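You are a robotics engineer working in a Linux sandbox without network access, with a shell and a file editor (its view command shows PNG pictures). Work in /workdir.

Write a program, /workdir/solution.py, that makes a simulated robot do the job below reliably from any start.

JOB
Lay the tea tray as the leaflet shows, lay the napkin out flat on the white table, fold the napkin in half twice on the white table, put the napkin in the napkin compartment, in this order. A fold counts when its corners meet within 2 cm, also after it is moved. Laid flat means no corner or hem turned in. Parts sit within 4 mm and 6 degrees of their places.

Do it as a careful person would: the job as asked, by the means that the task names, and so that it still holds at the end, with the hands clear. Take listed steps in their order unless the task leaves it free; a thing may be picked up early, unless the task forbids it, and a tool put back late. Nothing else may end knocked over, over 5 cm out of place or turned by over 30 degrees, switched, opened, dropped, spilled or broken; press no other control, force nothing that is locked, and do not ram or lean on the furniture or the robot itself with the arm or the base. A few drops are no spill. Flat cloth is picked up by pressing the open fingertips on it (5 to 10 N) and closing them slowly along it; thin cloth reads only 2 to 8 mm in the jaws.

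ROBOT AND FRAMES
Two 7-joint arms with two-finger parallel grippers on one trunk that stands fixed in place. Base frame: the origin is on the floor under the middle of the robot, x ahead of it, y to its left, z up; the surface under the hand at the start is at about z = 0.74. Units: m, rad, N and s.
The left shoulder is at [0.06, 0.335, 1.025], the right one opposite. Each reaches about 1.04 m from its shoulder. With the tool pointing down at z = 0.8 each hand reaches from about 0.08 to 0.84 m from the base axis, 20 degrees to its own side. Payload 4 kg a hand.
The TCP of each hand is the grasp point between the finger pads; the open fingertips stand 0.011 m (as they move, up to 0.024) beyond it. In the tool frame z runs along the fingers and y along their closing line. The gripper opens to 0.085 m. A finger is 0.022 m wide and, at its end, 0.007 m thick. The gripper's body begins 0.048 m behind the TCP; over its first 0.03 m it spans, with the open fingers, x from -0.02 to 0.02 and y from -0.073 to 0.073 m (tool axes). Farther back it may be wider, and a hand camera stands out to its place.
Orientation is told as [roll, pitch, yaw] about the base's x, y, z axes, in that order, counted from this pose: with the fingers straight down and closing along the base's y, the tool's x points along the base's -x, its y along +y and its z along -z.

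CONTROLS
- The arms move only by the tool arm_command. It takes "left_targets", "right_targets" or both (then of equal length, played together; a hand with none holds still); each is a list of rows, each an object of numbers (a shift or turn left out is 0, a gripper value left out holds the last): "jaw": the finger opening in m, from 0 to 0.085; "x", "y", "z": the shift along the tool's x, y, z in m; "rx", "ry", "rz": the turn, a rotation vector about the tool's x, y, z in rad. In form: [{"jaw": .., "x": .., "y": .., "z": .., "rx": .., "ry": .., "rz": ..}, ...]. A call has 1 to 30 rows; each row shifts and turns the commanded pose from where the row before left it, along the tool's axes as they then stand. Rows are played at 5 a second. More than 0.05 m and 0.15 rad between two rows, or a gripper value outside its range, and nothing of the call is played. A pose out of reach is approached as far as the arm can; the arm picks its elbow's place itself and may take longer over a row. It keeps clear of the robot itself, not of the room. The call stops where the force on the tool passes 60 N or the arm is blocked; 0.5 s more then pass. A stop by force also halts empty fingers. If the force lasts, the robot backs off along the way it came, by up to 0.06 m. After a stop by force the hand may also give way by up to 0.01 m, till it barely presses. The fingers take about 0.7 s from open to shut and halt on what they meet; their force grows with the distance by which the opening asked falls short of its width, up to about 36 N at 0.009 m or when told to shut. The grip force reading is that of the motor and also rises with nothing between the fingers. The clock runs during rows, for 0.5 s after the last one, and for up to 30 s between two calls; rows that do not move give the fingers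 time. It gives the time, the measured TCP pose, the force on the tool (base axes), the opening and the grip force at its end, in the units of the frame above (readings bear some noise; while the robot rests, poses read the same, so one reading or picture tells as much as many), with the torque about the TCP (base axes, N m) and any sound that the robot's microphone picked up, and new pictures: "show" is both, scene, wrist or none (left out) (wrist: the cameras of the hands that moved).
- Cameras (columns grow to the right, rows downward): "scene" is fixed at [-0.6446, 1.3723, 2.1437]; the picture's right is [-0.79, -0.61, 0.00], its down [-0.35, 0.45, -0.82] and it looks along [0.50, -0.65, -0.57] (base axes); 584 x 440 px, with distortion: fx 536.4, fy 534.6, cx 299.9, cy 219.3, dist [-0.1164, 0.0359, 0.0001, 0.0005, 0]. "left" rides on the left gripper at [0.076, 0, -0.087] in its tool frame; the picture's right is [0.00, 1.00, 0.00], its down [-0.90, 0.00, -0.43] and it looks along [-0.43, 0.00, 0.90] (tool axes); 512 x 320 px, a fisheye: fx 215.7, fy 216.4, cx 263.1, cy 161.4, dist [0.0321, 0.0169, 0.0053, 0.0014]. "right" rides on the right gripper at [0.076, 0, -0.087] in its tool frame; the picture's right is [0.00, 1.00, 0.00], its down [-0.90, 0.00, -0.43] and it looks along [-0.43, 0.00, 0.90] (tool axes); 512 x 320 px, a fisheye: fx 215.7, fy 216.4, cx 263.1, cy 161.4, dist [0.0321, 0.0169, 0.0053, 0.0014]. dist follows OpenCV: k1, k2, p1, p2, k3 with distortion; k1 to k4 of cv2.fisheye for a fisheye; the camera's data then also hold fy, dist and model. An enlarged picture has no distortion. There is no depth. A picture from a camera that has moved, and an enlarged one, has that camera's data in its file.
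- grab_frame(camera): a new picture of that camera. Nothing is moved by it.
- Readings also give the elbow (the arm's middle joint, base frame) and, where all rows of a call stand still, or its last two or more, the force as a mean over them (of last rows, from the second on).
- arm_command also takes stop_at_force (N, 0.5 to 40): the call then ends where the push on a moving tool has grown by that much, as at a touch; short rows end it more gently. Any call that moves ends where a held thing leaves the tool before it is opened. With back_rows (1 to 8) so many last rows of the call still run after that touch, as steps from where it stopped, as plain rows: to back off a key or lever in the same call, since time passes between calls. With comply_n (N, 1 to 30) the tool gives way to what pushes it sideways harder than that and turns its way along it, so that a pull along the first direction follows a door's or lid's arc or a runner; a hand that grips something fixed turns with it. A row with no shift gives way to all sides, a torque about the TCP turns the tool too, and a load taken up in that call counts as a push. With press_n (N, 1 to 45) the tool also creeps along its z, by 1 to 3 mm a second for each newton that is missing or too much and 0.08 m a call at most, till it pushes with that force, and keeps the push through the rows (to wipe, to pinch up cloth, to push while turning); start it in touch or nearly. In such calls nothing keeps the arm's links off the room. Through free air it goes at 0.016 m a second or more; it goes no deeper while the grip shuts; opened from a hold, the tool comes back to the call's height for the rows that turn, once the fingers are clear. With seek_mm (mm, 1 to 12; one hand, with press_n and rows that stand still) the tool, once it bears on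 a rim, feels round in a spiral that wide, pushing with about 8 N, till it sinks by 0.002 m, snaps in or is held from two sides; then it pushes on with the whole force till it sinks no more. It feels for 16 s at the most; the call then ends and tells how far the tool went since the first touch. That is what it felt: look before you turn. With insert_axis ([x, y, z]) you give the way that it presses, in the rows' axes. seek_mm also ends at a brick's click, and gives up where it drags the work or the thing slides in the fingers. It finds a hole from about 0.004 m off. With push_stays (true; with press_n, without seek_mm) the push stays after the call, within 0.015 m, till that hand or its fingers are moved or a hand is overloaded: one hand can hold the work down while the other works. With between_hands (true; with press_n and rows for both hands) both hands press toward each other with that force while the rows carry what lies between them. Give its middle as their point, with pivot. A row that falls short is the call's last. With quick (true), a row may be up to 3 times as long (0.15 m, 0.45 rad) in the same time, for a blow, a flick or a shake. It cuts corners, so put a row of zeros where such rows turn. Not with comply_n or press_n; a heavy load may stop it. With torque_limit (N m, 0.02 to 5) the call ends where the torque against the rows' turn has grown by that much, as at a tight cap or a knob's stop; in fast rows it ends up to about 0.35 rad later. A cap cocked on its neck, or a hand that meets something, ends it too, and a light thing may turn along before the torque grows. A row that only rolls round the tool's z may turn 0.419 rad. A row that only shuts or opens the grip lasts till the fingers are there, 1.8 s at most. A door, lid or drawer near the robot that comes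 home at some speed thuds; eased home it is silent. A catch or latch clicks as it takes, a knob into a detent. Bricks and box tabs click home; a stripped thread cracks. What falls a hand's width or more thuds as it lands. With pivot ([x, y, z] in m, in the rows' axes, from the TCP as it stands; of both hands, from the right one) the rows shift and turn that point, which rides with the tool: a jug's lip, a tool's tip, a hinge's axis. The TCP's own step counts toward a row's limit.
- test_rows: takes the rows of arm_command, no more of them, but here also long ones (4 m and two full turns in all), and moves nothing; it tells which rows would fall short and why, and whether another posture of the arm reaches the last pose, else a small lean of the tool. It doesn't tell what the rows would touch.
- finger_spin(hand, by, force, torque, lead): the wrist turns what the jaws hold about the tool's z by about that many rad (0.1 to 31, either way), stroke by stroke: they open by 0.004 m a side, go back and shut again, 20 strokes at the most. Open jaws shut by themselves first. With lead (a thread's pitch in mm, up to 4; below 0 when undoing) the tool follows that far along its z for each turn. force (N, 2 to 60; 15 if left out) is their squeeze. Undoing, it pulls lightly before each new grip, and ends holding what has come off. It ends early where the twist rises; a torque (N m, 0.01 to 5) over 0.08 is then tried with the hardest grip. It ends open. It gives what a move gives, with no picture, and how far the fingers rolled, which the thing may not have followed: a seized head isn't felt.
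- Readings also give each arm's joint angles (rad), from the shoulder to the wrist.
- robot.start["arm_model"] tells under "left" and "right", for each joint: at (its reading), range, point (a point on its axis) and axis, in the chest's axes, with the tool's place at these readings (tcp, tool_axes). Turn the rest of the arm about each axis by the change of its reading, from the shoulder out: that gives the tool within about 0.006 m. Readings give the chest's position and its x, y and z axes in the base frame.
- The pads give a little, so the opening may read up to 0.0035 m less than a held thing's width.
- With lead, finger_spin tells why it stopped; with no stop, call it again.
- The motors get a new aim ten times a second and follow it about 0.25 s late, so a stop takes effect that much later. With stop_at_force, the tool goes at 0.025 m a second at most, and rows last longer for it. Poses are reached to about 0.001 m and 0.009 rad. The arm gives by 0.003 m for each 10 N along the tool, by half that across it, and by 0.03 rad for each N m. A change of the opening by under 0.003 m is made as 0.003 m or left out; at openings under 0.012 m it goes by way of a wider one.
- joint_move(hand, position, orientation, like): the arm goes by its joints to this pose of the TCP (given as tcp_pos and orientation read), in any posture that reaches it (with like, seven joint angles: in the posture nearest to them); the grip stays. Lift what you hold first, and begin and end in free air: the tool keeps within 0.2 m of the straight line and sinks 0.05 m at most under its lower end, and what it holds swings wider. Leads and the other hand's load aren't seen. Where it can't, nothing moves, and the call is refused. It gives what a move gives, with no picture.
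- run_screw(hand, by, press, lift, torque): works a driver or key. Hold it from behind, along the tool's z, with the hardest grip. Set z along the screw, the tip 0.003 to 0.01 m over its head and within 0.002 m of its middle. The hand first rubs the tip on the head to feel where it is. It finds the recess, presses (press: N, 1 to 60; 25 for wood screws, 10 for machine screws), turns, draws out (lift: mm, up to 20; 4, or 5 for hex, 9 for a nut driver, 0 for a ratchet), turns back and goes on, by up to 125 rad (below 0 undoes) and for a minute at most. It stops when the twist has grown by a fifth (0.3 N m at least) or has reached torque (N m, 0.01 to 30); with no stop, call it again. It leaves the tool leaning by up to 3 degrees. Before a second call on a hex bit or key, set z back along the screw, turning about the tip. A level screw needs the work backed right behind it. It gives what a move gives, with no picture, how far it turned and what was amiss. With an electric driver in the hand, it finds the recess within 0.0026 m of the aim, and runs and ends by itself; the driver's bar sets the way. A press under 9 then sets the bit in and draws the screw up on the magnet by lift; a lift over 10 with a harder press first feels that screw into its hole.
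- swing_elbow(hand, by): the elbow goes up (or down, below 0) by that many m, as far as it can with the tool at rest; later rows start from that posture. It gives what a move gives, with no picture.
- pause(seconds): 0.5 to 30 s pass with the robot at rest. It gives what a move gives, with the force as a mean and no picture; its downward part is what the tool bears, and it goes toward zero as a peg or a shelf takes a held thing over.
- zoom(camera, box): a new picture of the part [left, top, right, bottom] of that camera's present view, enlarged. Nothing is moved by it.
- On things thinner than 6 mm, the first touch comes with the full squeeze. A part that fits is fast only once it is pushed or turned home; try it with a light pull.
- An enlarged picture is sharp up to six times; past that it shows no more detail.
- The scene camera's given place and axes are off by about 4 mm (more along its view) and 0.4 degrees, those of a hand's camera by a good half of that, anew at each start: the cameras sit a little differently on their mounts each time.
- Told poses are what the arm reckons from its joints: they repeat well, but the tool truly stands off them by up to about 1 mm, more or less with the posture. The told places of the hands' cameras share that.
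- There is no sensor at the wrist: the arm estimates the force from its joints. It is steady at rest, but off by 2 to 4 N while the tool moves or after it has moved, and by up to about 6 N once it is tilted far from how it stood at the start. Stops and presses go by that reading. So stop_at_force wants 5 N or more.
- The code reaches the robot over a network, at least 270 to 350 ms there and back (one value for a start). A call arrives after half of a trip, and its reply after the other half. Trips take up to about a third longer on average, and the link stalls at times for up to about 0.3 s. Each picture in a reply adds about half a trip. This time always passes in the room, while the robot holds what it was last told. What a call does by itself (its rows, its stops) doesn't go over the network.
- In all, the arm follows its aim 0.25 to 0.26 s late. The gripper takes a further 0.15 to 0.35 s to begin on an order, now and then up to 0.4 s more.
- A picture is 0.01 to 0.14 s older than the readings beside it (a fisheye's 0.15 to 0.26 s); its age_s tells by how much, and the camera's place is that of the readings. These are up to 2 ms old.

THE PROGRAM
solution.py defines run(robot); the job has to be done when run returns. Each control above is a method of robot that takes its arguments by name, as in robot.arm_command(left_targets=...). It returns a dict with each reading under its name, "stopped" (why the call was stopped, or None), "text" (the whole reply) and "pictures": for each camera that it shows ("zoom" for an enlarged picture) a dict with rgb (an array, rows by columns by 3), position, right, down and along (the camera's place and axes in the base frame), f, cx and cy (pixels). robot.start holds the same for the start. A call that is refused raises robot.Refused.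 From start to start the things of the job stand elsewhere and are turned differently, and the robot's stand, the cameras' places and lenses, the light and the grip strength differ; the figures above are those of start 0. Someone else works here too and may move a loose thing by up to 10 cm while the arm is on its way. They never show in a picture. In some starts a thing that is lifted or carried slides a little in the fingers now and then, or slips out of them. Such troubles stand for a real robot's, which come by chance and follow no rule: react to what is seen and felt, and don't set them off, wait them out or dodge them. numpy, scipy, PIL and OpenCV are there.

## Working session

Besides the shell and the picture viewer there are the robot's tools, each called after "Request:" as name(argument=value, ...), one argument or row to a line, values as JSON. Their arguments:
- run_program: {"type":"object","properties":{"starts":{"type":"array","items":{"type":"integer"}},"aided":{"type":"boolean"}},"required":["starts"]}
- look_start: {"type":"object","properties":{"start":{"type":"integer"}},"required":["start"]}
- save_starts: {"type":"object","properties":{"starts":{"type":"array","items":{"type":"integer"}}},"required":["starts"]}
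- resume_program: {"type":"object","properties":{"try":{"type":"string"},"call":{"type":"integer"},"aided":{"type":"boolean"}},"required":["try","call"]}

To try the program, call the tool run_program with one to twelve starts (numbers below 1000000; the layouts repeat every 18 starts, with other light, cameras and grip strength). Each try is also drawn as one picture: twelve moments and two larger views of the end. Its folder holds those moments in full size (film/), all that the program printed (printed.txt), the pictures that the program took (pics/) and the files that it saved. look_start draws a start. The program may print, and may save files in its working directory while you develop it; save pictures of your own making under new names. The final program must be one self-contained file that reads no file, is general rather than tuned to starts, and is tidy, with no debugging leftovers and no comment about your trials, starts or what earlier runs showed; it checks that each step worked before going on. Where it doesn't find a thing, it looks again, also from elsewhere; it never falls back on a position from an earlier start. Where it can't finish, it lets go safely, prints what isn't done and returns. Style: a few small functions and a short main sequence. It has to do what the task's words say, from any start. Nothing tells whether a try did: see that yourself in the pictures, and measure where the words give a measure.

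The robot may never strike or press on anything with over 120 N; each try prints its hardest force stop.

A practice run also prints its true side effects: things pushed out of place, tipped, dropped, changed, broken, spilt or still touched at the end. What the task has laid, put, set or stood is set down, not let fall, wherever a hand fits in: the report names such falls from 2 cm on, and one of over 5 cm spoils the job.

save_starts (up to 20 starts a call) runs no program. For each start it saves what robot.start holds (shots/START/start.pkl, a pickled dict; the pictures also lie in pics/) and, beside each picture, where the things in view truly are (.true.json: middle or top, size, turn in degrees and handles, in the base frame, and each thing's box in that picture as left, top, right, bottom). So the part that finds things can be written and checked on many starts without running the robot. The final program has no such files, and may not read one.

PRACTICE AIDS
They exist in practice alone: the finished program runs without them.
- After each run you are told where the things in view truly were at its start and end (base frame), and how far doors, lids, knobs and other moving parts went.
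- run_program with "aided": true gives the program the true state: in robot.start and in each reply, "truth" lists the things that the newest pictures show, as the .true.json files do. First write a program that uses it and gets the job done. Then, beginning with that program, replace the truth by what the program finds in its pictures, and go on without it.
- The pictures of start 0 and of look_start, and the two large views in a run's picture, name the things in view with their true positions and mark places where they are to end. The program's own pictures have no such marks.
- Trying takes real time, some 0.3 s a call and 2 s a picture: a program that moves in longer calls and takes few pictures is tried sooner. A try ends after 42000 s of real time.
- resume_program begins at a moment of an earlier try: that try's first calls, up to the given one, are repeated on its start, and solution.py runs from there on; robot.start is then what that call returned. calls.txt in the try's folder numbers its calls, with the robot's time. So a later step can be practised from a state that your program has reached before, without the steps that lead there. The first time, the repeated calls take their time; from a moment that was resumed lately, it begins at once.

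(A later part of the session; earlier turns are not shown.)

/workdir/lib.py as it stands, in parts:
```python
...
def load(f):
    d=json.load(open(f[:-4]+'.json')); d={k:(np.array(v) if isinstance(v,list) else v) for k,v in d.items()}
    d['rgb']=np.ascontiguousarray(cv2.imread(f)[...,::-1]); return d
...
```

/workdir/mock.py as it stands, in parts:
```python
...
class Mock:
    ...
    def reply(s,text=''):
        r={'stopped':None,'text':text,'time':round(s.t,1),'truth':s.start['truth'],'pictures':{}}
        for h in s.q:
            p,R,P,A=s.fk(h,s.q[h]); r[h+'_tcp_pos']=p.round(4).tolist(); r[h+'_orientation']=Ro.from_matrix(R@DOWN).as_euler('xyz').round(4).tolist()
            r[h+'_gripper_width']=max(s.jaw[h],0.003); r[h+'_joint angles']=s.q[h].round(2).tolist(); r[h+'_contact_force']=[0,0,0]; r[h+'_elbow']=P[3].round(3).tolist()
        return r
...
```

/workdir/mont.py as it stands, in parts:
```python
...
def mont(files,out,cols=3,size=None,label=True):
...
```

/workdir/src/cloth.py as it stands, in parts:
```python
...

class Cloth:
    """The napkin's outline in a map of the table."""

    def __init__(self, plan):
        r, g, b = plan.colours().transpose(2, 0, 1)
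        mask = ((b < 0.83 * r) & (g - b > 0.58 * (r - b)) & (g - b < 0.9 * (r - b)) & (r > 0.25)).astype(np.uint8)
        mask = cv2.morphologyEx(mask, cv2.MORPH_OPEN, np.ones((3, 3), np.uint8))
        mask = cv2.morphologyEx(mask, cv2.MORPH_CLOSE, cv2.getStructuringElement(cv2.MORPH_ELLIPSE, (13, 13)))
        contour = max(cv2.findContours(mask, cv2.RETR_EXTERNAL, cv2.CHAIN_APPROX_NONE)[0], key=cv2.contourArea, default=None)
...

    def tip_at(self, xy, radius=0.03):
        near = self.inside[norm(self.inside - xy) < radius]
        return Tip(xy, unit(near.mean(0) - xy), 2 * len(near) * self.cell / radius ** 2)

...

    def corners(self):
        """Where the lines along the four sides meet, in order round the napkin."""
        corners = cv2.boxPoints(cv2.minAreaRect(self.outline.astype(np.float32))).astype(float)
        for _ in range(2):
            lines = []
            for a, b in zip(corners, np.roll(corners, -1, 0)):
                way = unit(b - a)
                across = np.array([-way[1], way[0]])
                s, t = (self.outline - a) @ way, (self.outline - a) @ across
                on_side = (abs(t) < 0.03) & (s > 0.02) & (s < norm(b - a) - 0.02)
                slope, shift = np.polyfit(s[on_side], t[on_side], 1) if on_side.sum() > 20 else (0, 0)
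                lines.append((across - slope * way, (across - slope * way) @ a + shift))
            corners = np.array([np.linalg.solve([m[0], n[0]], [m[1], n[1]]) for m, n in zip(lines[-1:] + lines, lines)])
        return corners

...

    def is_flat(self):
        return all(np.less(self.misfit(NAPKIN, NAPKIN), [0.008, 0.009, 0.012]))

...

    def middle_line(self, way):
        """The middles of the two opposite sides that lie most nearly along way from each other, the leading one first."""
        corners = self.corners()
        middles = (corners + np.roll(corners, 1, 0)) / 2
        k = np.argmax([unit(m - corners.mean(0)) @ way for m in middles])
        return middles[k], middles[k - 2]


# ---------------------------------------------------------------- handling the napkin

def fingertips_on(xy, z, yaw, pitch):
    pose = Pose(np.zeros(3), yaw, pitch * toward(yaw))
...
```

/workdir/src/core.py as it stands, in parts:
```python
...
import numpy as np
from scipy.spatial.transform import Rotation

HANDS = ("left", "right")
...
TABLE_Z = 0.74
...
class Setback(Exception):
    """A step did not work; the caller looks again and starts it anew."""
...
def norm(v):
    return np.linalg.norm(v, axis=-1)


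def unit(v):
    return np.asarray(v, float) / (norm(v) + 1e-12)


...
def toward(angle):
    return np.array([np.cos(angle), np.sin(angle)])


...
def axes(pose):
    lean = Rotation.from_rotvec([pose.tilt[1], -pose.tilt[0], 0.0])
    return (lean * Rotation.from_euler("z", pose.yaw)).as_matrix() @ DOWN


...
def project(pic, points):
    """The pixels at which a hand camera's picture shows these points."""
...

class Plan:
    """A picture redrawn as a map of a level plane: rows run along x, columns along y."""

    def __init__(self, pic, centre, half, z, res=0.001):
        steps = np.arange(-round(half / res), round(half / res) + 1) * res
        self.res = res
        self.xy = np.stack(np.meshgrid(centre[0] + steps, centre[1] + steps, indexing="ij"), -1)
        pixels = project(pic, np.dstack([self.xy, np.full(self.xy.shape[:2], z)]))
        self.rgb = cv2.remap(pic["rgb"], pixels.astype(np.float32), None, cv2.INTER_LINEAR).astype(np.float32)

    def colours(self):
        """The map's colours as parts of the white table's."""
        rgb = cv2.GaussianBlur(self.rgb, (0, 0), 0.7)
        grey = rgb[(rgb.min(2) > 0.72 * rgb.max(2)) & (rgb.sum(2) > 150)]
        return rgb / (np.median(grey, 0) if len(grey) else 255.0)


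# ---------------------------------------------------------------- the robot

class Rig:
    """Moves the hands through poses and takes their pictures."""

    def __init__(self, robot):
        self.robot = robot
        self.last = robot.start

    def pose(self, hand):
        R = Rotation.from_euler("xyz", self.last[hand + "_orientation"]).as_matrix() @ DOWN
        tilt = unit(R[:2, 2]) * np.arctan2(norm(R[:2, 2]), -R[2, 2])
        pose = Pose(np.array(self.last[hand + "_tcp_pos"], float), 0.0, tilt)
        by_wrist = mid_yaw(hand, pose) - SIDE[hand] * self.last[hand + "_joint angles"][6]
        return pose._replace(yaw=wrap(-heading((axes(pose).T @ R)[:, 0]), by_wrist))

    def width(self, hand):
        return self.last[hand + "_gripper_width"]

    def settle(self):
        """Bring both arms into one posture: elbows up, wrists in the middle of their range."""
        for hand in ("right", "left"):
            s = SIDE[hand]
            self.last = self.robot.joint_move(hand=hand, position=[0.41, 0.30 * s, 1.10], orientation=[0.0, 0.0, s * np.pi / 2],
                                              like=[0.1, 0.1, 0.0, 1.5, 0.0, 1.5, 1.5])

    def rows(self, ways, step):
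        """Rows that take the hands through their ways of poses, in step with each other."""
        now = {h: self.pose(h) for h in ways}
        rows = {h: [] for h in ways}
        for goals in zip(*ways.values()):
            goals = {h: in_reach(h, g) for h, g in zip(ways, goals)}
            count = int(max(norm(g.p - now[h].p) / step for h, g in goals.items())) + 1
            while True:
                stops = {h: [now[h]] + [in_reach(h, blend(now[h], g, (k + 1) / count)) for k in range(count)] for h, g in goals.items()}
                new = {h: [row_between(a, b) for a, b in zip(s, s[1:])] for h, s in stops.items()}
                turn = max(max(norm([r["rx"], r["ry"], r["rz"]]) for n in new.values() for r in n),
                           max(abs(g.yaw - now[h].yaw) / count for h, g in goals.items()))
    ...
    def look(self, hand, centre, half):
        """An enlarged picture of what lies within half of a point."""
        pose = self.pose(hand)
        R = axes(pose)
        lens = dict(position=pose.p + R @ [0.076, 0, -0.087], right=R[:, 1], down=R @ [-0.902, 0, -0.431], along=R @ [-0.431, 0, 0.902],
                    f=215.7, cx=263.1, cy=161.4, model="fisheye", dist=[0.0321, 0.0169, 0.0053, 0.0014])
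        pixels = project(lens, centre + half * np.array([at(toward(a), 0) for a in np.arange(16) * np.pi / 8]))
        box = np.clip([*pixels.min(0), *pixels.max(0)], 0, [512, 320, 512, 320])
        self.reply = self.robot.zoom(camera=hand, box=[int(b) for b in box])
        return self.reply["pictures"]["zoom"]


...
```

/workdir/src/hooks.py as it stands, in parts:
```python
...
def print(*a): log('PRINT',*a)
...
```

Request:
run_program(
  starts=[0,1,2,3,4,5,6,7,8],
  aided=true,
)

```text
start 0: the program ran to its end; ended at 53 s after 27 calls; force stops 0; side effects: none; picture: runs/034_start0/film.png
truly, at the start (base frame, m): coaster middle [0.31, -0.322, 0.748], turned 69.0 degrees; teacup middle [0.455, -0.35, 0.773], turned 64.0 degrees; teacup cover middle [0.455, -0.486, 0.753], turned 114.0 degrees; sugar pot middle [0.655, -0.3, 0.761], turned -74.0 degrees; sugar pot lid middle [0.302, -0.48, 0.753], turned 175.0 degrees; creamer middle [0.635, -0.384, 0.766], turned 82.0 degrees; napkin middle [0.447, 0.116, 0.761], its own corners [[0.492, 0.134, 0.741], [0.442, 0.212, 0.745], [0.367, 0.141, 0.741], [0.504, 0.073, 0.741]], 21% lying open; white table top [0.595, 0.07, 0.74], turned 90.0 degrees; napkin compartment top [0.395, -0.13, 0.746], turned -90.0 degrees; leaflet middle [0.773, 0.061, 0.873], turned -95.0 degrees; tea tray middle [0.455, -0.13, 0.749], turned -90.0 degrees
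truly, at the end (base frame, m): coaster middle [0.31, -0.322, 0.748], turned 69.0 degrees; teacup middle [0.455, -0.35, 0.773], turned 64.0 degrees; teacup cover middle [0.455, -0.486, 0.753], turned 114.0 degrees; sugar pot middle [0.655, -0.3, 0.761], turned -74.0 degrees; sugar pot lid middle [0.302, -0.48, 0.753], turned 175.0 degrees; creamer middle [0.635, -0.384, 0.766], turned 82.0 degrees; napkin middle [0.447, 0.116, 0.761], its own corners [[0.492, 0.134, 0.741], [0.442, 0.212, 0.745], [0.367, 0.141, 0.741], [0.504, 0.073, 0.741]], 21% lying open; white table top [0.595, 0.07, 0.74], turned 90.0 degrees; napkin compartment top [0.395, -0.13, 0.746], turned -90.0 degrees; tea tray middle [0.455, -0.13, 0.749], turned -90.0 degrees

start 1: the program ran to its end; ended at 48 s after 27 calls; force stops 0; side effects: none; picture: runs/034_start1/film.png
truly, at the start (base frame, m): coaster middle [0.567, -0.6, 0.748], turned -93.0 degrees; teacup middle [0.568, -0.435, 0.773], turned -3.0 degrees; teacup cover middle [0.773, -0.371, 0.753], turned 66.0 degrees; sugar pot middle [0.772, -0.468, 0.761], turned 69.0 degrees; sugar pot lid middle [0.459, -0.358, 0.753], turned 23.0 degrees; creamer middle [0.488, -0.433, 0.766], turned -80.0 degrees; napkin middle [0.568, 0.082, 0.759], its own corners [[0.606, 0.104, 0.741], [0.562, 0.174, 0.755], [0.485, 0.065, 0.741], [0.655, 0.054, 0.754]], 23% lying open; white table top [0.745, 0.02, 0.74], turned 90.0 degrees; napkin compartment top [0.545, -0.18, 0.746], turned -90.0 degrees; tea tray middle [0.605, -0.18, 0.749], turned -90.0 degrees
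truly, at the end (base frame, m): coaster middle [0.567, -0.6, 0.748], turned -93.0 degrees; teacup middle [0.568, -0.435, 0.773], turned -3.0 degrees; teacup cover middle [0.773, -0.371, 0.753], turned 66.0 degrees; sugar pot middle [0.772, -0.468, 0.761], turned 69.0 degrees; sugar pot lid middle [0.459, -0.358, 0.753], turned 23.0 degrees; creamer middle [0.488, -0.433, 0.766], turned -80.0 degrees; napkin middle [0.568, 0.082, 0.759], its own corners [[0.606, 0.104, 0.741], [0.562, 0.174, 0.755], [0.485, 0.065, 0.741], [0.655, 0.054, 0.754]], 23% lying open; white table top [0.745, 0.02, 0.74], turned 90.0 degrees; napkin compartment top [0.545, -0.18, 0.746], turned -90.0 degrees; tea tray middle [0.605, -0.18, 0.749], turned -90.0 degrees

start 2: the program ran to its end; ended at 50 s after 27 calls; force stops 0; side effects: none; picture: runs/034_start2/film.png
truly, at the start (base frame, m): coaster middle [0.547, -0.357, 0.748], turned -9.0 degrees; teacup middle [0.65, -0.443, 0.773], turned 155.0 degrees; teacup cover middle [0.483, -0.519, 0.753], turned 31.0 degrees; sugar pot middle [0.875, -0.331, 0.761], turned -6.0 degrees; sugar pot lid middle [0.605, -0.556, 0.753], turned -175.0 degrees; creamer middle [0.759, -0.413, 0.766], turned -24.0 degrees; napkin middle [0.585, 0.082, 0.758], its own corners [[0.624, 0.098, 0.741], [0.577, 0.166, 0.744], [0.513, 0.071, 0.763], [0.655, 0.009, 0.741]], 23% lying open; white table top [0.695, 0.02, 0.74], turned 90.0 degrees; napkin compartment top [0.495, -0.18, 0.746], turned -90.0 degrees; tea tray middle [0.555, -0.18, 0.749], turned -90.0 degrees; leaflet middle [0.891, -0.06, 0.873], turned -80.0 degrees
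truly, at the end (base frame, m): coaster middle [0.547, -0.357, 0.748], turned -9.0 degrees; teacup middle [0.65, -0.443, 0.773], turned 155.0 degrees; teacup cover middle [0.483, -0.519, 0.753], turned 31.0 degrees; sugar pot middle [0.875, -0.331, 0.761], turned -6.0 degrees; sugar pot lid middle [0.605, -0.556, 0.753], turned -175.0 degrees; creamer middle [0.759, -0.413, 0.766], turned -24.0 degrees; napkin middle [0.585, 0.082, 0.758], its own corners [[0.624, 0.098, 0.741], [0.577, 0.166, 0.744], [0.513, 0.071, 0.763], [0.655, 0.009, 0.741]], 23% lying open; white table top [0.695, 0.02, 0.74], turned 90.0 degrees; napkin compartment top [0.495, -0.18, 0.746], turned -90.0 degrees; tea tray middle [0.555, -0.18, 0.749], turned -90.0 degrees; leaflet middle [0.891, -0.06, 0.873], turned -80.0 degrees

start 3: the program ran to its end; ended at 54 s after 27 calls; force stops 0; side effects: none; picture: runs/034_start3/film.png
truly, at the start (base frame, m): coaster middle [0.467, -0.528, 0.748], turned -74.0 degrees; teacup middle [0.689, -0.342, 0.773], turned -92.0 degrees; teacup cover middle [0.527, -0.423, 0.753], turned 123.0 degrees; sugar pot middle [0.817, -0.382, 0.761], turned -69.0 degrees; sugar pot lid middle [0.581, -0.314, 0.753], turned 122.0 degrees; creamer middle [0.686, -0.474, 0.766], turned -137.0 degrees; napkin middle [0.533, 0.193, 0.757], its own corners [[0.596, 0.203, 0.741], [0.561, 0.266, 0.755], [0.448, 0.284, 0.744], [0.58, 0.165, 0.741]], 22% lying open; white table top [0.745, 0.07, 0.74], turned 90.0 degrees; napkin compartment top [0.545, -0.13, 0.746], turned -90.0 degrees; tea tray middle [0.605, -0.13, 0.749], turned -90.0 degrees
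truly, at the end (base frame, m): coaster middle [0.467, -0.528, 0.748], turned -74.0 degrees; teacup middle [0.689, -0.342, 0.773], turned -92.0 degrees; teacup cover middle [0.527, -0.423, 0.753], turned 123.0 degrees; sugar pot middle [0.817, -0.382, 0.761], turned -69.0 degrees; sugar pot lid middle [0.581, -0.314, 0.753], turned 122.0 degrees; creamer middle [0.686, -0.474, 0.766], turned -137.0 degrees; napkin middle [0.533, 0.193, 0.757], its own corners [[0.596, 0.203, 0.741], [0.561, 0.266, 0.755], [0.448, 0.284, 0.744], [0.58, 0.165, 0.741]], 22% lying open; white table top [0.745, 0.07, 0.74], turned 90.0 degrees; napkin compartment top [0.545, -0.13, 0.746], turned -90.0 degrees; tea tray middle [0.605, -0.13, 0.749], turned -90.0 degrees

start 4: the program ran to its end; ended at 51 s after 27 calls; force stops 0; side effects: none; picture: runs/034_start4/film.png
truly, at the start (base frame, m): coaster middle [0.405, -0.452, 0.748], turned 19.0 degrees; teacup middle [0.485, -0.381, 0.773], turned 88.0 degrees; teacup cover middle [0.544, -0.584, 0.753], turned -167.0 degrees; sugar pot middle [0.667, -0.355, 0.761], turned -56.0 degrees; sugar pot lid middle [0.629, -0.443, 0.753], turned 61.0 degrees; creamer middle [0.726, -0.475, 0.766], turned 172.0 degrees; napkin middle [0.47, 0.114, 0.755], its own corners [[0.527, 0.142, 0.741], [0.562, 0.179, 0.754], [0.421, 0.19, 0.741], [0.51, 0.068, 0.741]], 24% lying open; white table top [0.695, 0.02, 0.74], turned 90.0 degrees; napkin compartment top [0.495, -0.18, 0.746], turned -90.0 degrees; tea tray middle [0.555, -0.18, 0.749], turned -90.0 degrees
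truly, at the end (base frame, m): coaster middle [0.405, -0.452, 0.748], turned 19.0 degrees; teacup middle [0.485, -0.381, 0.773], turned 88.0 degrees; teacup cover middle [0.544, -0.584, 0.753], turned -167.0 degrees; sugar pot middle [0.667, -0.355, 0.761], turned -56.0 degrees; sugar pot lid middle [0.629, -0.443, 0.753], turned 61.0 degrees; creamer middle [0.726, -0.475, 0.766], turned 172.0 degrees; napkin middle [0.47, 0.114, 0.755], its own corners [[0.527, 0.142, 0.741], [0.562, 0.179, 0.754], [0.421, 0.19, 0.741], [0.51, 0.068, 0.741]], 24% lying open; white table top [0.695, 0.02, 0.74], turned 90.0 degrees; napkin compartment top [0.495, -0.18, 0.746], turned -90.0 degrees; tea tray middle [0.555, -0.18, 0.749], turned -90.0 degrees

start 5: the program ran to its end; ended at 51 s after 27 calls; force stops 0; side effects: none; picture: runs/034_start5/film.png
truly, at the start (base frame, m): coaster middle [0.348, -0.352, 0.748], turned 33.0 degrees; teacup middle [0.452, -0.306, 0.773], turned 22.0 degrees; teacup cover middle [0.317, -0.481, 0.753], turned -88.0 degrees; sugar pot middle [0.549, -0.309, 0.761], turned -9.0 degrees; sugar pot lid middle [0.614, -0.463, 0.753], turned 15.0 degrees; creamer middle [0.389, -0.471, 0.766], turned -130.0 degrees; napkin middle [0.411, 0.18, 0.762], its own corners [[0.465, 0.207, 0.741], [0.393, 0.261, 0.753], [0.35, 0.23, 0.741], [0.454, 0.182, 0.77]], 19% lying open; white table top [0.595, 0.07, 0.74], turned 90.0 degrees; napkin compartment top [0.395, -0.13, 0.746], turned -90.0 degrees; tea tray middle [0.455, -0.13, 0.749], turned -90.0 degrees; leaflet middle [0.791, -0.005, 0.873], turned -81.0 degrees
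truly, at the end (base frame, m): coaster middle [0.348, -0.352, 0.748], turned 33.0 degrees; teacup middle [0.452, -0.306, 0.773], turned 22.0 degrees; teacup cover middle [0.317, -0.481, 0.753], turned -88.0 degrees; sugar pot middle [0.549, -0.309, 0.761], turned -9.0 degrees; sugar pot lid middle [0.614, -0.463, 0.753], turned 15.0 degrees; creamer middle [0.389, -0.471, 0.766], turned -130.0 degrees; napkin middle [0.411, 0.18, 0.762], its own corners [[0.465, 0.207, 0.741], [0.393, 0.261, 0.753], [0.35, 0.23, 0.741], [0.454, 0.182, 0.77]], 19% lying open; white table top [0.595, 0.07, 0.74], turned 90.0 degrees; napkin compartment top [0.395, -0.13, 0.746], turned -90.0 degrees; tea tray middle [0.455, -0.13, 0.749], turned -90.0 degrees

start 6: the program ran to its end; ended at 58 s after 27 calls; force stops 0; side effects: none; picture: runs/034_start6/film.png
truly, at the start (base frame, m): coaster middle [0.442, -0.368, 0.748], turned 110.0 degrees; teacup middle [0.564, -0.359, 0.773], turned 159.0 degrees; teacup cover middle [0.468, -0.464, 0.753], turned 102.0 degrees; sugar pot middle [0.672, -0.334, 0.761], turned 48.0 degrees; sugar pot lid middle [0.71, -0.468, 0.753], turned -171.0 degrees; creamer middle [0.552, -0.527, 0.766], turned 165.0 degrees; napkin middle [0.6, 0.237, 0.759], its own corners [[0.65, 0.242, 0.741], [0.605, 0.327, 0.741], [0.568, 0.289, 0.764], [0.624, 0.123, 0.742]], 20% lying open; white table top [0.695, 0.07, 0.74], turned 90.0 degrees; napkin compartment top [0.495, -0.13, 0.746], turned -90.0 degrees; tea tray middle [0.555, -0.13, 0.749], turned -90.0 degrees; leaflet middle [0.862, -0.029, 0.873], turned -94.0 degrees
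truly, at the end (base frame, m): coaster middle [0.442, -0.368, 0.748], turned 110.0 degrees; teacup middle [0.564, -0.359, 0.773], turned 159.0 degrees; teacup cover middle [0.468, -0.464, 0.753], turned 102.0 degrees; sugar pot middle [0.672, -0.334, 0.761], turned 48.0 degrees; sugar pot lid middle [0.71, -0.468, 0.753], turned -171.0 degrees; creamer middle [0.552, -0.527, 0.766], turned 165.0 degrees; napkin middle [0.6, 0.237, 0.759], its own corners [[0.65, 0.242, 0.741], [0.605, 0.327, 0.741], [0.568, 0.289, 0.764], [0.624, 0.123, 0.742]], 20% lying open; white table top [0.695, 0.07, 0.74], turned 90.0 degrees; napkin compartment top [0.495, -0.13, 0.746], turned -90.0 degrees; tea tray middle [0.555, -0.13, 0.749], turned -90.0 degrees

start 7: the program ran to its end; ended at 52 s after 27 calls; force stops 0; side effects: none; picture: runs/034_start7/film.png
truly, at the start (base frame, m): coaster middle [0.618, -0.35, 0.748], turned -149.0 degrees; teacup middle [0.797, -0.225, 0.773], turned -95.0 degrees; teacup cover middle [0.496, -0.379, 0.753], turned 51.0 degrees; sugar pot middle [0.604, -0.241, 0.761], turned 2.0 degrees; sugar pot lid middle [0.63, -0.475, 0.753], turned 136.0 degrees; creamer middle [0.423, -0.244, 0.766], turned 80.0 degrees; napkin middle [0.423, 0.24, 0.76], its own corners [[0.477, 0.258, 0.741], [0.423, 0.329, 0.744], [0.374, 0.301, 0.741], [0.437, 0.124, 0.778]], 24% lying open; white table top [0.645, 0.12, 0.74], turned 90.0 degrees; napkin compartment top [0.445, -0.08, 0.746], turned -90.0 degrees; tea tray middle [0.505, -0.08, 0.749], turned -90.0 degrees; leaflet middle [0.862, 0.088, 0.873], turned -90.0 degrees
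truly, at the end (base frame, m): coaster middle [0.618, -0.35, 0.748], turned -149.0 degrees; teacup middle [0.797, -0.225, 0.773], turned -95.0 degrees; teacup cover middle [0.496, -0.379, 0.753], turned 51.0 degrees; sugar pot middle [0.604, -0.241, 0.761], turned 2.0 degrees; sugar pot lid middle [0.63, -0.475, 0.753], turned 136.0 degrees; creamer middle [0.423, -0.244, 0.766], turned 80.0 degrees; napkin middle [0.423, 0.24, 0.76], its own corners [[0.477, 0.258, 0.741], [0.423, 0.329, 0.744], [0.374, 0.301, 0.741], [0.437, 0.124, 0.778]], 24% lying open; white table top [0.645, 0.12, 0.74], turned 90.0 degrees; napkin compartment top [0.445, -0.08, 0.746], turned -90.0 degrees; tea tray middle [0.505, -0.08, 0.749], turned -90.0 degrees

start 8: the program ran to its end; ended at 57 s after 27 calls; force stops 0; side effects: none; picture: runs/034_start8/film.png
truly, at the start (base frame, m): coaster middle [0.485, -0.452, 0.748], turned 29.0 degrees; teacup middle [0.852, -0.365, 0.773], turned 41.0 degrees; teacup cover middle [0.387, -0.534, 0.753], turned 77.0 degrees; sugar pot middle [0.731, -0.432, 0.761], turned -66.0 degrees; sugar pot lid middle [0.604, -0.47, 0.753], turned -89.0 degrees; creamer middle [0.636, -0.566, 0.766], turned -174.0 degrees; napkin middle [0.542, 0.113, 0.763], its own corners [[0.588, 0.136, 0.741], [0.51, 0.189, 0.741], [0.485, 0.142, 0.748], [0.609, 0.034, 0.741]], 19% lying open; white table top [0.695, -0.03, 0.74], turned 90.0 degrees; napkin compartment top [0.495, -0.23, 0.746], turned -90.0 degrees; leaflet middle [0.857, -0.049, 0.873], turned -93.0 degrees; tea tray middle [0.555, -0.23, 0.749], turned -90.0 degrees
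truly, at the end (base frame, m): coaster middle [0.485, -0.452, 0.748], turned 29.0 degrees; teacup middle [0.852, -0.365, 0.773], turned 41.0 degrees; teacup cover middle [0.387, -0.534, 0.753], turned 77.0 degrees; sugar pot middle [0.731, -0.432, 0.761], turned -66.0 degrees; sugar pot lid middle [0.604, -0.47, 0.753], turned -89.0 degrees; creamer middle [0.636, -0.566, 0.766], turned -174.0 degrees; napkin middle [0.542, 0.113, 0.763], its own corners [[0.588, 0.136, 0.741], [0.51, 0.189, 0.741], [0.485, 0.142, 0.748], [0.609, 0.034, 0.741]], 19% lying open; white table top [0.695, -0.03, 0.74], turned 90.0 degrees; napkin compartment top [0.495, -0.23, 0.746], turned -90.0 degrees; tea tray middle [0.555, -0.23, 0.749], turned -90.0 degrees
```

```bash
cd /workdir; cat runs/034_start*/log.txt 2>/dev/null | head; python3 - <<'E'
import pickle,cv2,numpy as np,mont
ims=[]
for s in (0,2):
    out,T=pickle.load(open(f'runs/034_start{s}/data.pkl','rb'))
    for k in ('coaster','teacup','teacup cover','sugar pot','sugar pot lid','creamer'): ims.append(out[k]['rgb'][...,::-1].copy())
for k in ('wide','cal0','cal1','cal2','leaf','parts'): ims.append(out[k]['rgb'][...,::-1].copy())
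mont.mont(ims,'tmp/a.png',6,300)
print({k:v for k,v in out['wide'].items() if k!='rgb'})
E
```

```text
{'position': array([ 0.4995, -0.2004,  1.1995]), 'right': array([-2.6e-03, -1.0e+00,  2.0e-04]), 'down': array([-0.9626,  0.0026,  0.2709]), 'along': array([-2.709e-01,  5.000e-04, -9.626e-01]), 'f': 277.7, 'cx': 289.7, 'cy': 350.6, 'age_s': 0.195}
```

View /workdir/tmp/a.png

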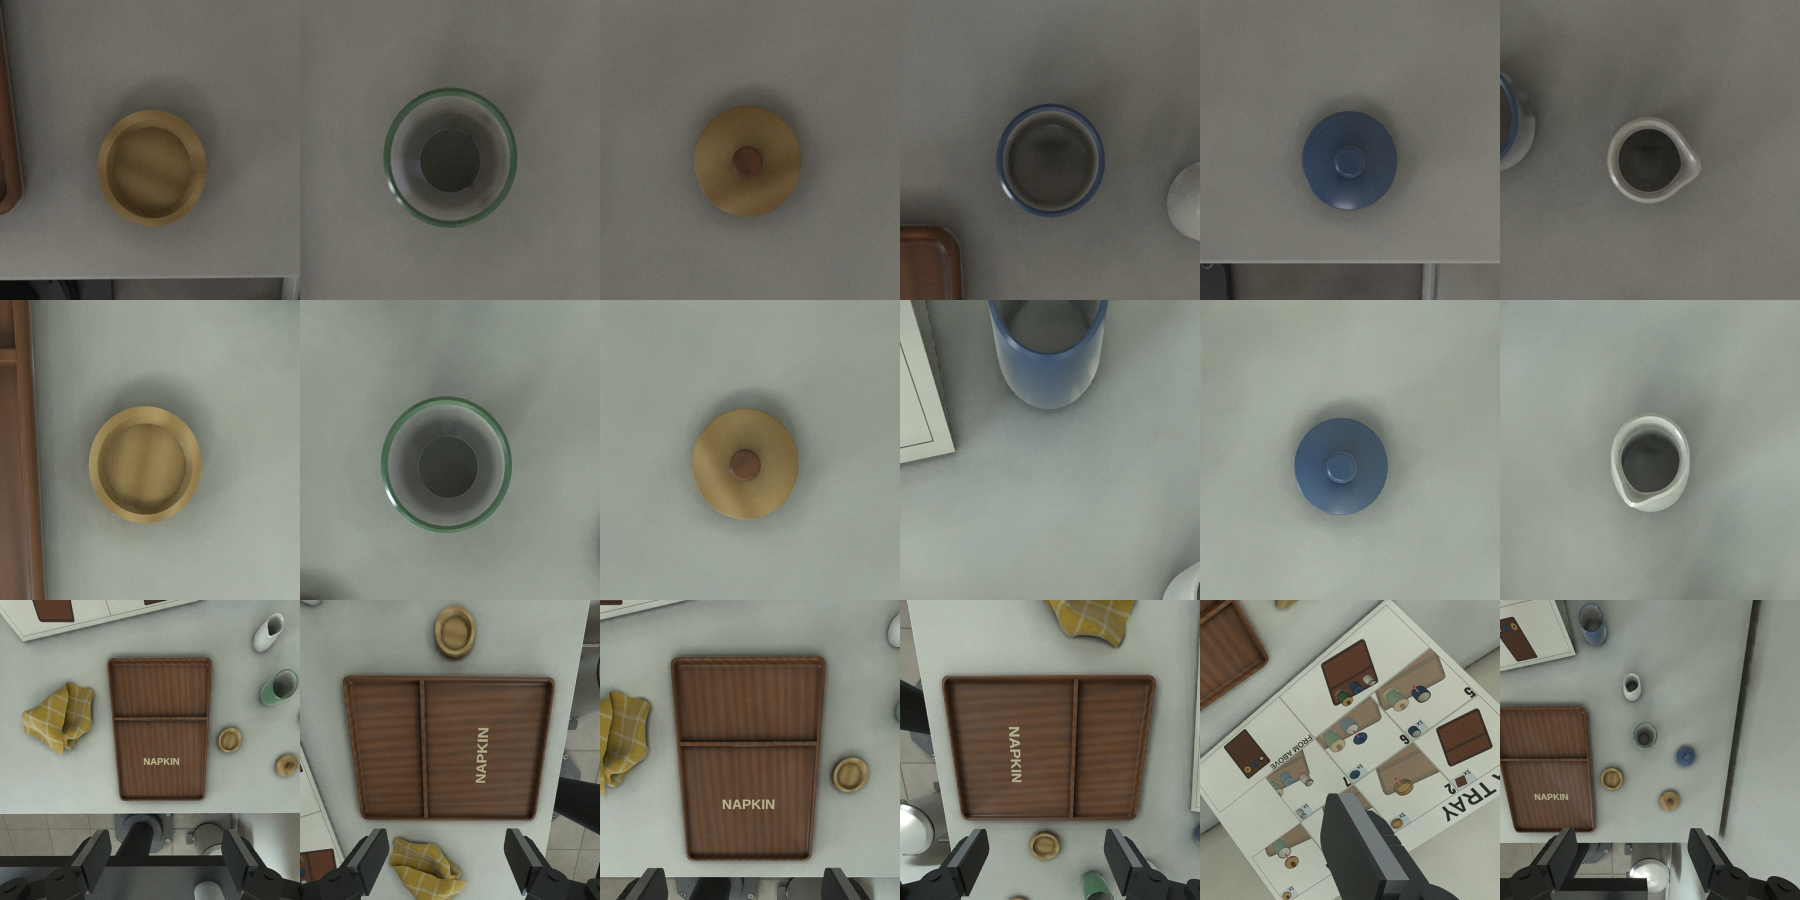

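```bash
cd /workdir; python3 - <<'E'
import pickle,cv2,numpy as np,mont,lib
g=lib.src('core')
ims=[]
for s in range(9):
    out,T=pickle.load(open(f'runs/034_start{s}/data.pkl','rb'))
    L=T['leaflet']; a=np.radians(L['yaw']); u=np.array([np.cos(a),np.sin(a),0]); back=np.array([-u[1],u[0],0])
    up=0.57*back+np.array([0,0,0.82])
    S,V=np.meshgrid(np.linspace(-.22,.22,600),np.linspace(.17,-.17,464))
    P=np.array(L['centre'])+S[...,None]*u+V[...,None]*up
    px=g['project'](out['leaf'],P).astype(np.float32)
    ims.append(cv2.remap(out['leaf']['rgb'],px,None,cv2.INTER_LINEAR)[...,::-1].copy())
mont.mont(ims,'tmp/a.png',3,520)
E
```

```text
(no output)
```

View /workdir/tmp/a.png

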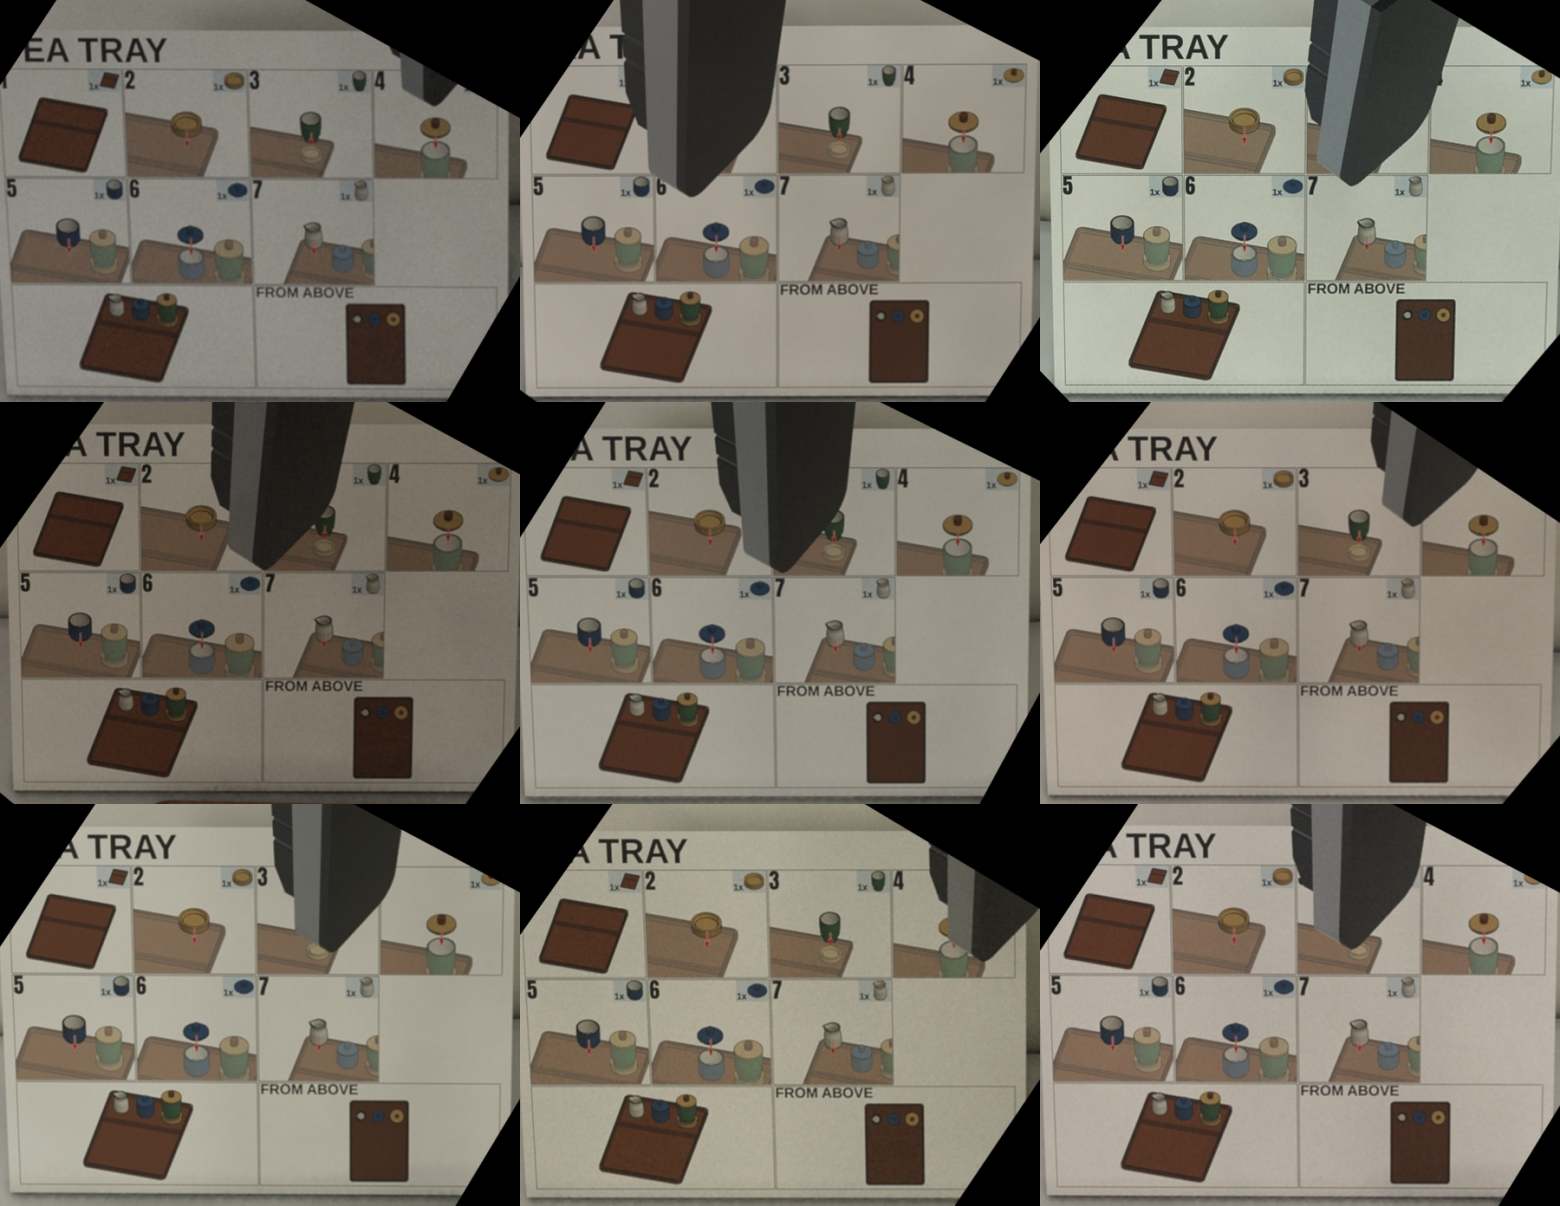

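```bash
cd /workdir; cp src/core.py tmp/core_old.py; cp src/cloth.py tmp/cloth_old.py; python3 - <<'E'
s=open('src/core.py').read()
s=s.replace("from scipy.spatial.transform import Rotation","from scipy.optimize import least_squares\nfrom scipy.spatial.transform import Rotation")
s=s.replace('''class Plan:
''','''def remounted(pic, mount):
    """The picture, its camera shifted by mount[:3] and turned by mount[3:] in its own axes."""
    R = np.array([pic["right"], pic["down"], pic["along"]]).T
    turned = R @ Rotation.from_rotvec(mount[3:]).as_matrix()
    return {**pic, "position": pic["position"] + R @ mount[:3], **dict(zip(("right", "down", "along"), turned.T))}


class Plan:
''')
s=s.replace('''        return rgb / (np.median(grey, 0) if len(grey) else 255.0)
''','''        return rgb / (np.median(grey, 0) if len(grey) else 255.0)


class Shape:
    """The outline of the largest patch that a mask marks in a map."""

    def __init__(self, plan, mask, name):
        mask = cv2.morphologyEx(mask.astype(np.uint8), cv2.MORPH_OPEN, np.ones((3, 3), np.uint8))
        mask = cv2.morphologyEx(mask, cv2.MORPH_CLOSE, cv2.getStructuringElement(cv2.MORPH_ELLIPSE, (13, 13)))
        contour = max(cv2.findContours(mask, cv2.RETR_EXTERNAL, cv2.CHAIN_APPROX_NONE)[0], key=cv2.contourArea, default=None)
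        if contour is None or cv2.contourArea(contour) * plan.res ** 2 < 0.002:
            raise Setback(f"the {name} is not in view")
        self.inside = plan.xy[cv2.drawContours(0 * mask, [contour], -1, 1, -1) > 0]
        self.outline = plan.xy[contour[:, 0, 1], contour[:, 0, 0]]
        self.centre = self.inside.mean(0)
        self.cell = plan.res ** 2
        self.area = len(self.inside) * self.cell

    def corners(self):
        """Where the lines along the four sides meet, in order round the shape."""
        corners = cv2.boxPoints(cv2.minAreaRect(self.outline.astype(np.float32))).astype(float)
        for _ in range(2):
            lines = []
            for a, b in zip(corners, np.roll(corners, -1, 0)):
                way = unit(b - a)
                across = np.array([-way[1], way[0]])
                s, t = (self.outline - a) @ way, (self.outline - a) @ across
                on_side = (abs(t) < 0.03) & (s > 0.02) & (s < norm(b - a) - 0.02)
                slope, shift = np.polyfit(s[on_side], t[on_side], 1) if on_side.sum() > 20 else (0, 0)
                lines.append((across - slope * way, (across - slope * way) @ a + shift))
            corners = np.array([np.linalg.solve([m[0], n[0]], [m[1], n[1]]) for m, n in zip(lines[-1:] + lines, lines)])
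        return corners

    def misfit(self, width, length):
        """How far the outline is from a rectangle of this size: at its corners, along its sides and in its size."""
        corners = self.corners()
        sides = norm(corners - np.roll(corners, 1, 0))
        quad = corners.astype(np.float32)
        return (max(norm(self.outline - c).min() for c in corners),
                max(abs(cv2.pointPolygonTest(quad, tuple(p), True)) for p in self.outline[::5]),
                abs(np.sort(sides) - [width, width, length, length]).max())

    def middle_line(self, way):
        """The middles of the two opposite sides that lie most nearly along way from each other, the leading one first."""
        corners = self.corners()
        middles = (corners + np.roll(corners, 1, 0)) / 2
        k = np.argmax([unit(m - corners.mean(0)) @ way for m in middles])
        return middles[k], middles[k - 2]
''')
s=s.replace('''        self.last = robot.start
''','''        self.last = robot.start
        self.mount = {h: np.zeros(6) for h in HANDS}
''')
s=s.replace('''return self.reply["pictures"]["zoom"]''','''return remounted(self.reply["pictures"]["zoom"], self.mount[hand])''')
open('src/core.py','w').write(s)
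c=open('src/cloth.py').read()
a=c.index('class Cloth:'); b=c.index('    def tip_at')
c=c[:a]+'''class Cloth(Shape):
    """The napkin's outline in a map of the table."""

    def __init__(self, plan):
        r, g, b = plan.colours().transpose(2, 0, 1)
        super().__init__(plan, (b < 0.83 * r) & (g - b > 0.58 * (r - b)) & (g - b < 0.9 * (r - b)) & (r > 0.25), "napkin")

'''+c[b:]
a=c.index('    def corners(self)'); b=c.index('    def is_flat')
c=c[:a]+c[b:]
a=c.index('\n    def middle_line'); b=c.index('\n\n# ---------------------------------------------------------------- handling')
c=c[:a]+c[b:]
open('src/cloth.py','w').write(c)
E
cat > tmp/cal.py <<'E'
import pickle,cv2,numpy as np,sys
sys.path.insert(0,'/workdir'); import lib,mont
globals().update(lib.src('core'))
RIM_Z=0.756
def tray_shape(pic,xy,half):
    plan=Plan(pic,xy,half,RIM_Z)
    r,g,b=plan.colours().transpose(2,0,1)
    return Shape(plan,(b<0.75*r)&(g-b<0.52*(r-b)),'tray')
def calib(pics,xy):
    seen=[tray_shape(p,xy,0.21).corners() for p in pics]
    seen=[np.array([c[np.argmin(norm(c-k))] for k in seen[0]]) for c in seen]
    lift=lambda c: np.c_[c.reshape(4,2),np.full(4,RIM_Z)]
    px=[project(p,lift(c)) for p,c in zip(pics,seen)]
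    def err(v): return np.concatenate([(project(remounted(p,v[:6]),lift(v[6:]))-q).ravel() for p,q in zip(pics,px)]+[0.5*v[:6]/[.0025,.0025,.003,.004,.004,.004]])
    f=least_squares(err,np.r_[np.zeros(6),np.mean(seen,0).ravel()])
    return f.x[:6],f.x[6:].reshape(4,2),f.fun
if __name__=='__main__':
  M={}
  for s in range(9):
    out,T=pickle.load(open(f'runs/034_start{s}/data.pkl','rb'))
    t=np.array(T['tea tray']['centre'][:2])
    w=tray_shape(out['wide'],(0.52,-0.16),0.33)
    m,c,r=calib([out[k] for k in('cal0','cal1','cal2')],w.centre); M[s]=m
    print(s,'wide',np.round(1000*(w.corners().mean(0)-t),1),'mount',np.round(1000*m,1),'centre',np.round(1000*(c.mean(0)-t),1),'sides',np.round(1000*norm(c-np.roll(c,1,0)),1),'res %.1f'%abs(r[:-6]).max(),'wide cal',np.round(1000*(tray_shape(remounted(out['wide'],m),t,0.21).corners().mean(0)-t),1))
  pickle.dump(M,open('tmp/mounts.pkl','wb'))
E
python3 tmp/cal.py
```

```text
0 wide [4.5 1.2] mount [ 0.2  2.4  0.  -1.   2.5  0.9] centre [ 0.6 -0.1] sides [236.9 332.3 238.6 332.9] res 0.5 wide cal [ 1.8 -0.1]
1 wide [ 4.5 -0. ] mount [-0.9  1.4  6.6 -2.   1.3  0.4] centre [-0.6 -0.8] sides [236.3 331.5 236.8 330.7] res 1.1 wide cal [-1.3 -0.1]
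2 wide [0.1 2.2] mount [ 2.6  0.7 -2.9 -0.9  1.2  0.4] centre [ 0.4 -1.2] sides [237.  333.4 239.  333.1] res 0.6 wide cal [ 0.2 -1. ]
3 wide [-0.1  0.4] mount [ 0.9 -0.6 -1.7  0.2 -0.3 -0.2] centre [ 1.3 -0.3] sides [237.3 333.2 238.9 333.2] res 0.5 wide cal [ 1.3 -0.2]
4 wide [ 3.1 -0.8] mount [ 0.2  2.1 -1.  -2.1 -1.4 -0.5] centre [-0.2 -0.2] sides [237.4 333.7 239.1 333.5] res 0.4 wide cal [ 0.5 -0.2]
5 wide [ 1.  -0.1] mount [ 1.5  0.4 -0.4 -0.1 -2.9 -0.8] centre [ 0.1 -0.1] sides [332.5 237.7 332.6 238.2] res 0.8 wide cal [ 0.5 -0.1]
6 wide [ 0.6 -0.8] mount [ 0.5  0.1 -0.2  1.4 -2.6 -0.6] centre [ 1.1 -0. ] sides [331.1 235.9 331.5 237.9] res 0.7 wide cal [ 1.5 -0. ]
7 wide [2.1 0.6] mount [-0.8  1.2  0.1 -0.2  2.8  0.7] centre [0.7 0.2] sides [331.5 236.1 331.3 238. ] res 0.6 wide cal [0.9 0.1]
8 wide [5.5 1.3] mount [ 0.9  0.8  2.7 -1.5  3.2  0.9] centre [ 1.9 -1. ] sides [335.5 238.7 335.8 240.8] res 0.5 wide cal [ 2.7 -1.1]
```

```bash
cd /workdir; cat > tmp/prof.py <<'E'
import pickle,cv2,numpy as np,sys
sys.path.insert(0,'/workdir'); import lib,mont
globals().update(lib.src('core'))
M=pickle.load(open('tmp/mounts.pkl','rb'))
Z={'coaster':.016,'teacup':.066,'teacup cover':.011,'sugar pot':.042,'sugar pot lid':.011,'creamer':.052}
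ims=[]
for n,z in Z.items():
  for s in (1,3,4,6,8):
    out,T=pickle.load(open(f'runs/034_start{s}/data.pkl','rb'))
    p=np.array(T[n]['centre'][:2])
    pl=Plan(remounted(out[n],M[s]),p,0.036,TABLE_Z+z,0.0003)
    im=np.clip(pl.colours()[::-1,::-1,::-1]*150,0,255).astype(np.uint8).copy()
    for r in (10,20,30): 
        for a in np.arange(16)*np.pi/8: cv2.circle(im,tuple(np.round(120+r/0.3*toward(a)).astype(int).tolist()),0,(0,0,255))
    ims.append(im)
  out,T=pickle.load(open(f'runs/034_start4/data.pkl','rb'))
  for s in (4,8):
    out,T=pickle.load(open(f'runs/034_start{s}/data.pkl','rb'))
    pl=Plan(remounted(out['parts'],M[s]),np.array(T[n]['centre'][:2]),0.036,TABLE_Z+z,0.0003)
    ims.append(np.clip(pl.colours()[::-1,::-1,::-1]*150,0,255).astype(np.uint8).copy())
mont.mont(ims,'tmp/a.png',7,220)
E
python3 tmp/prof.py
```

```text
(no output)
```

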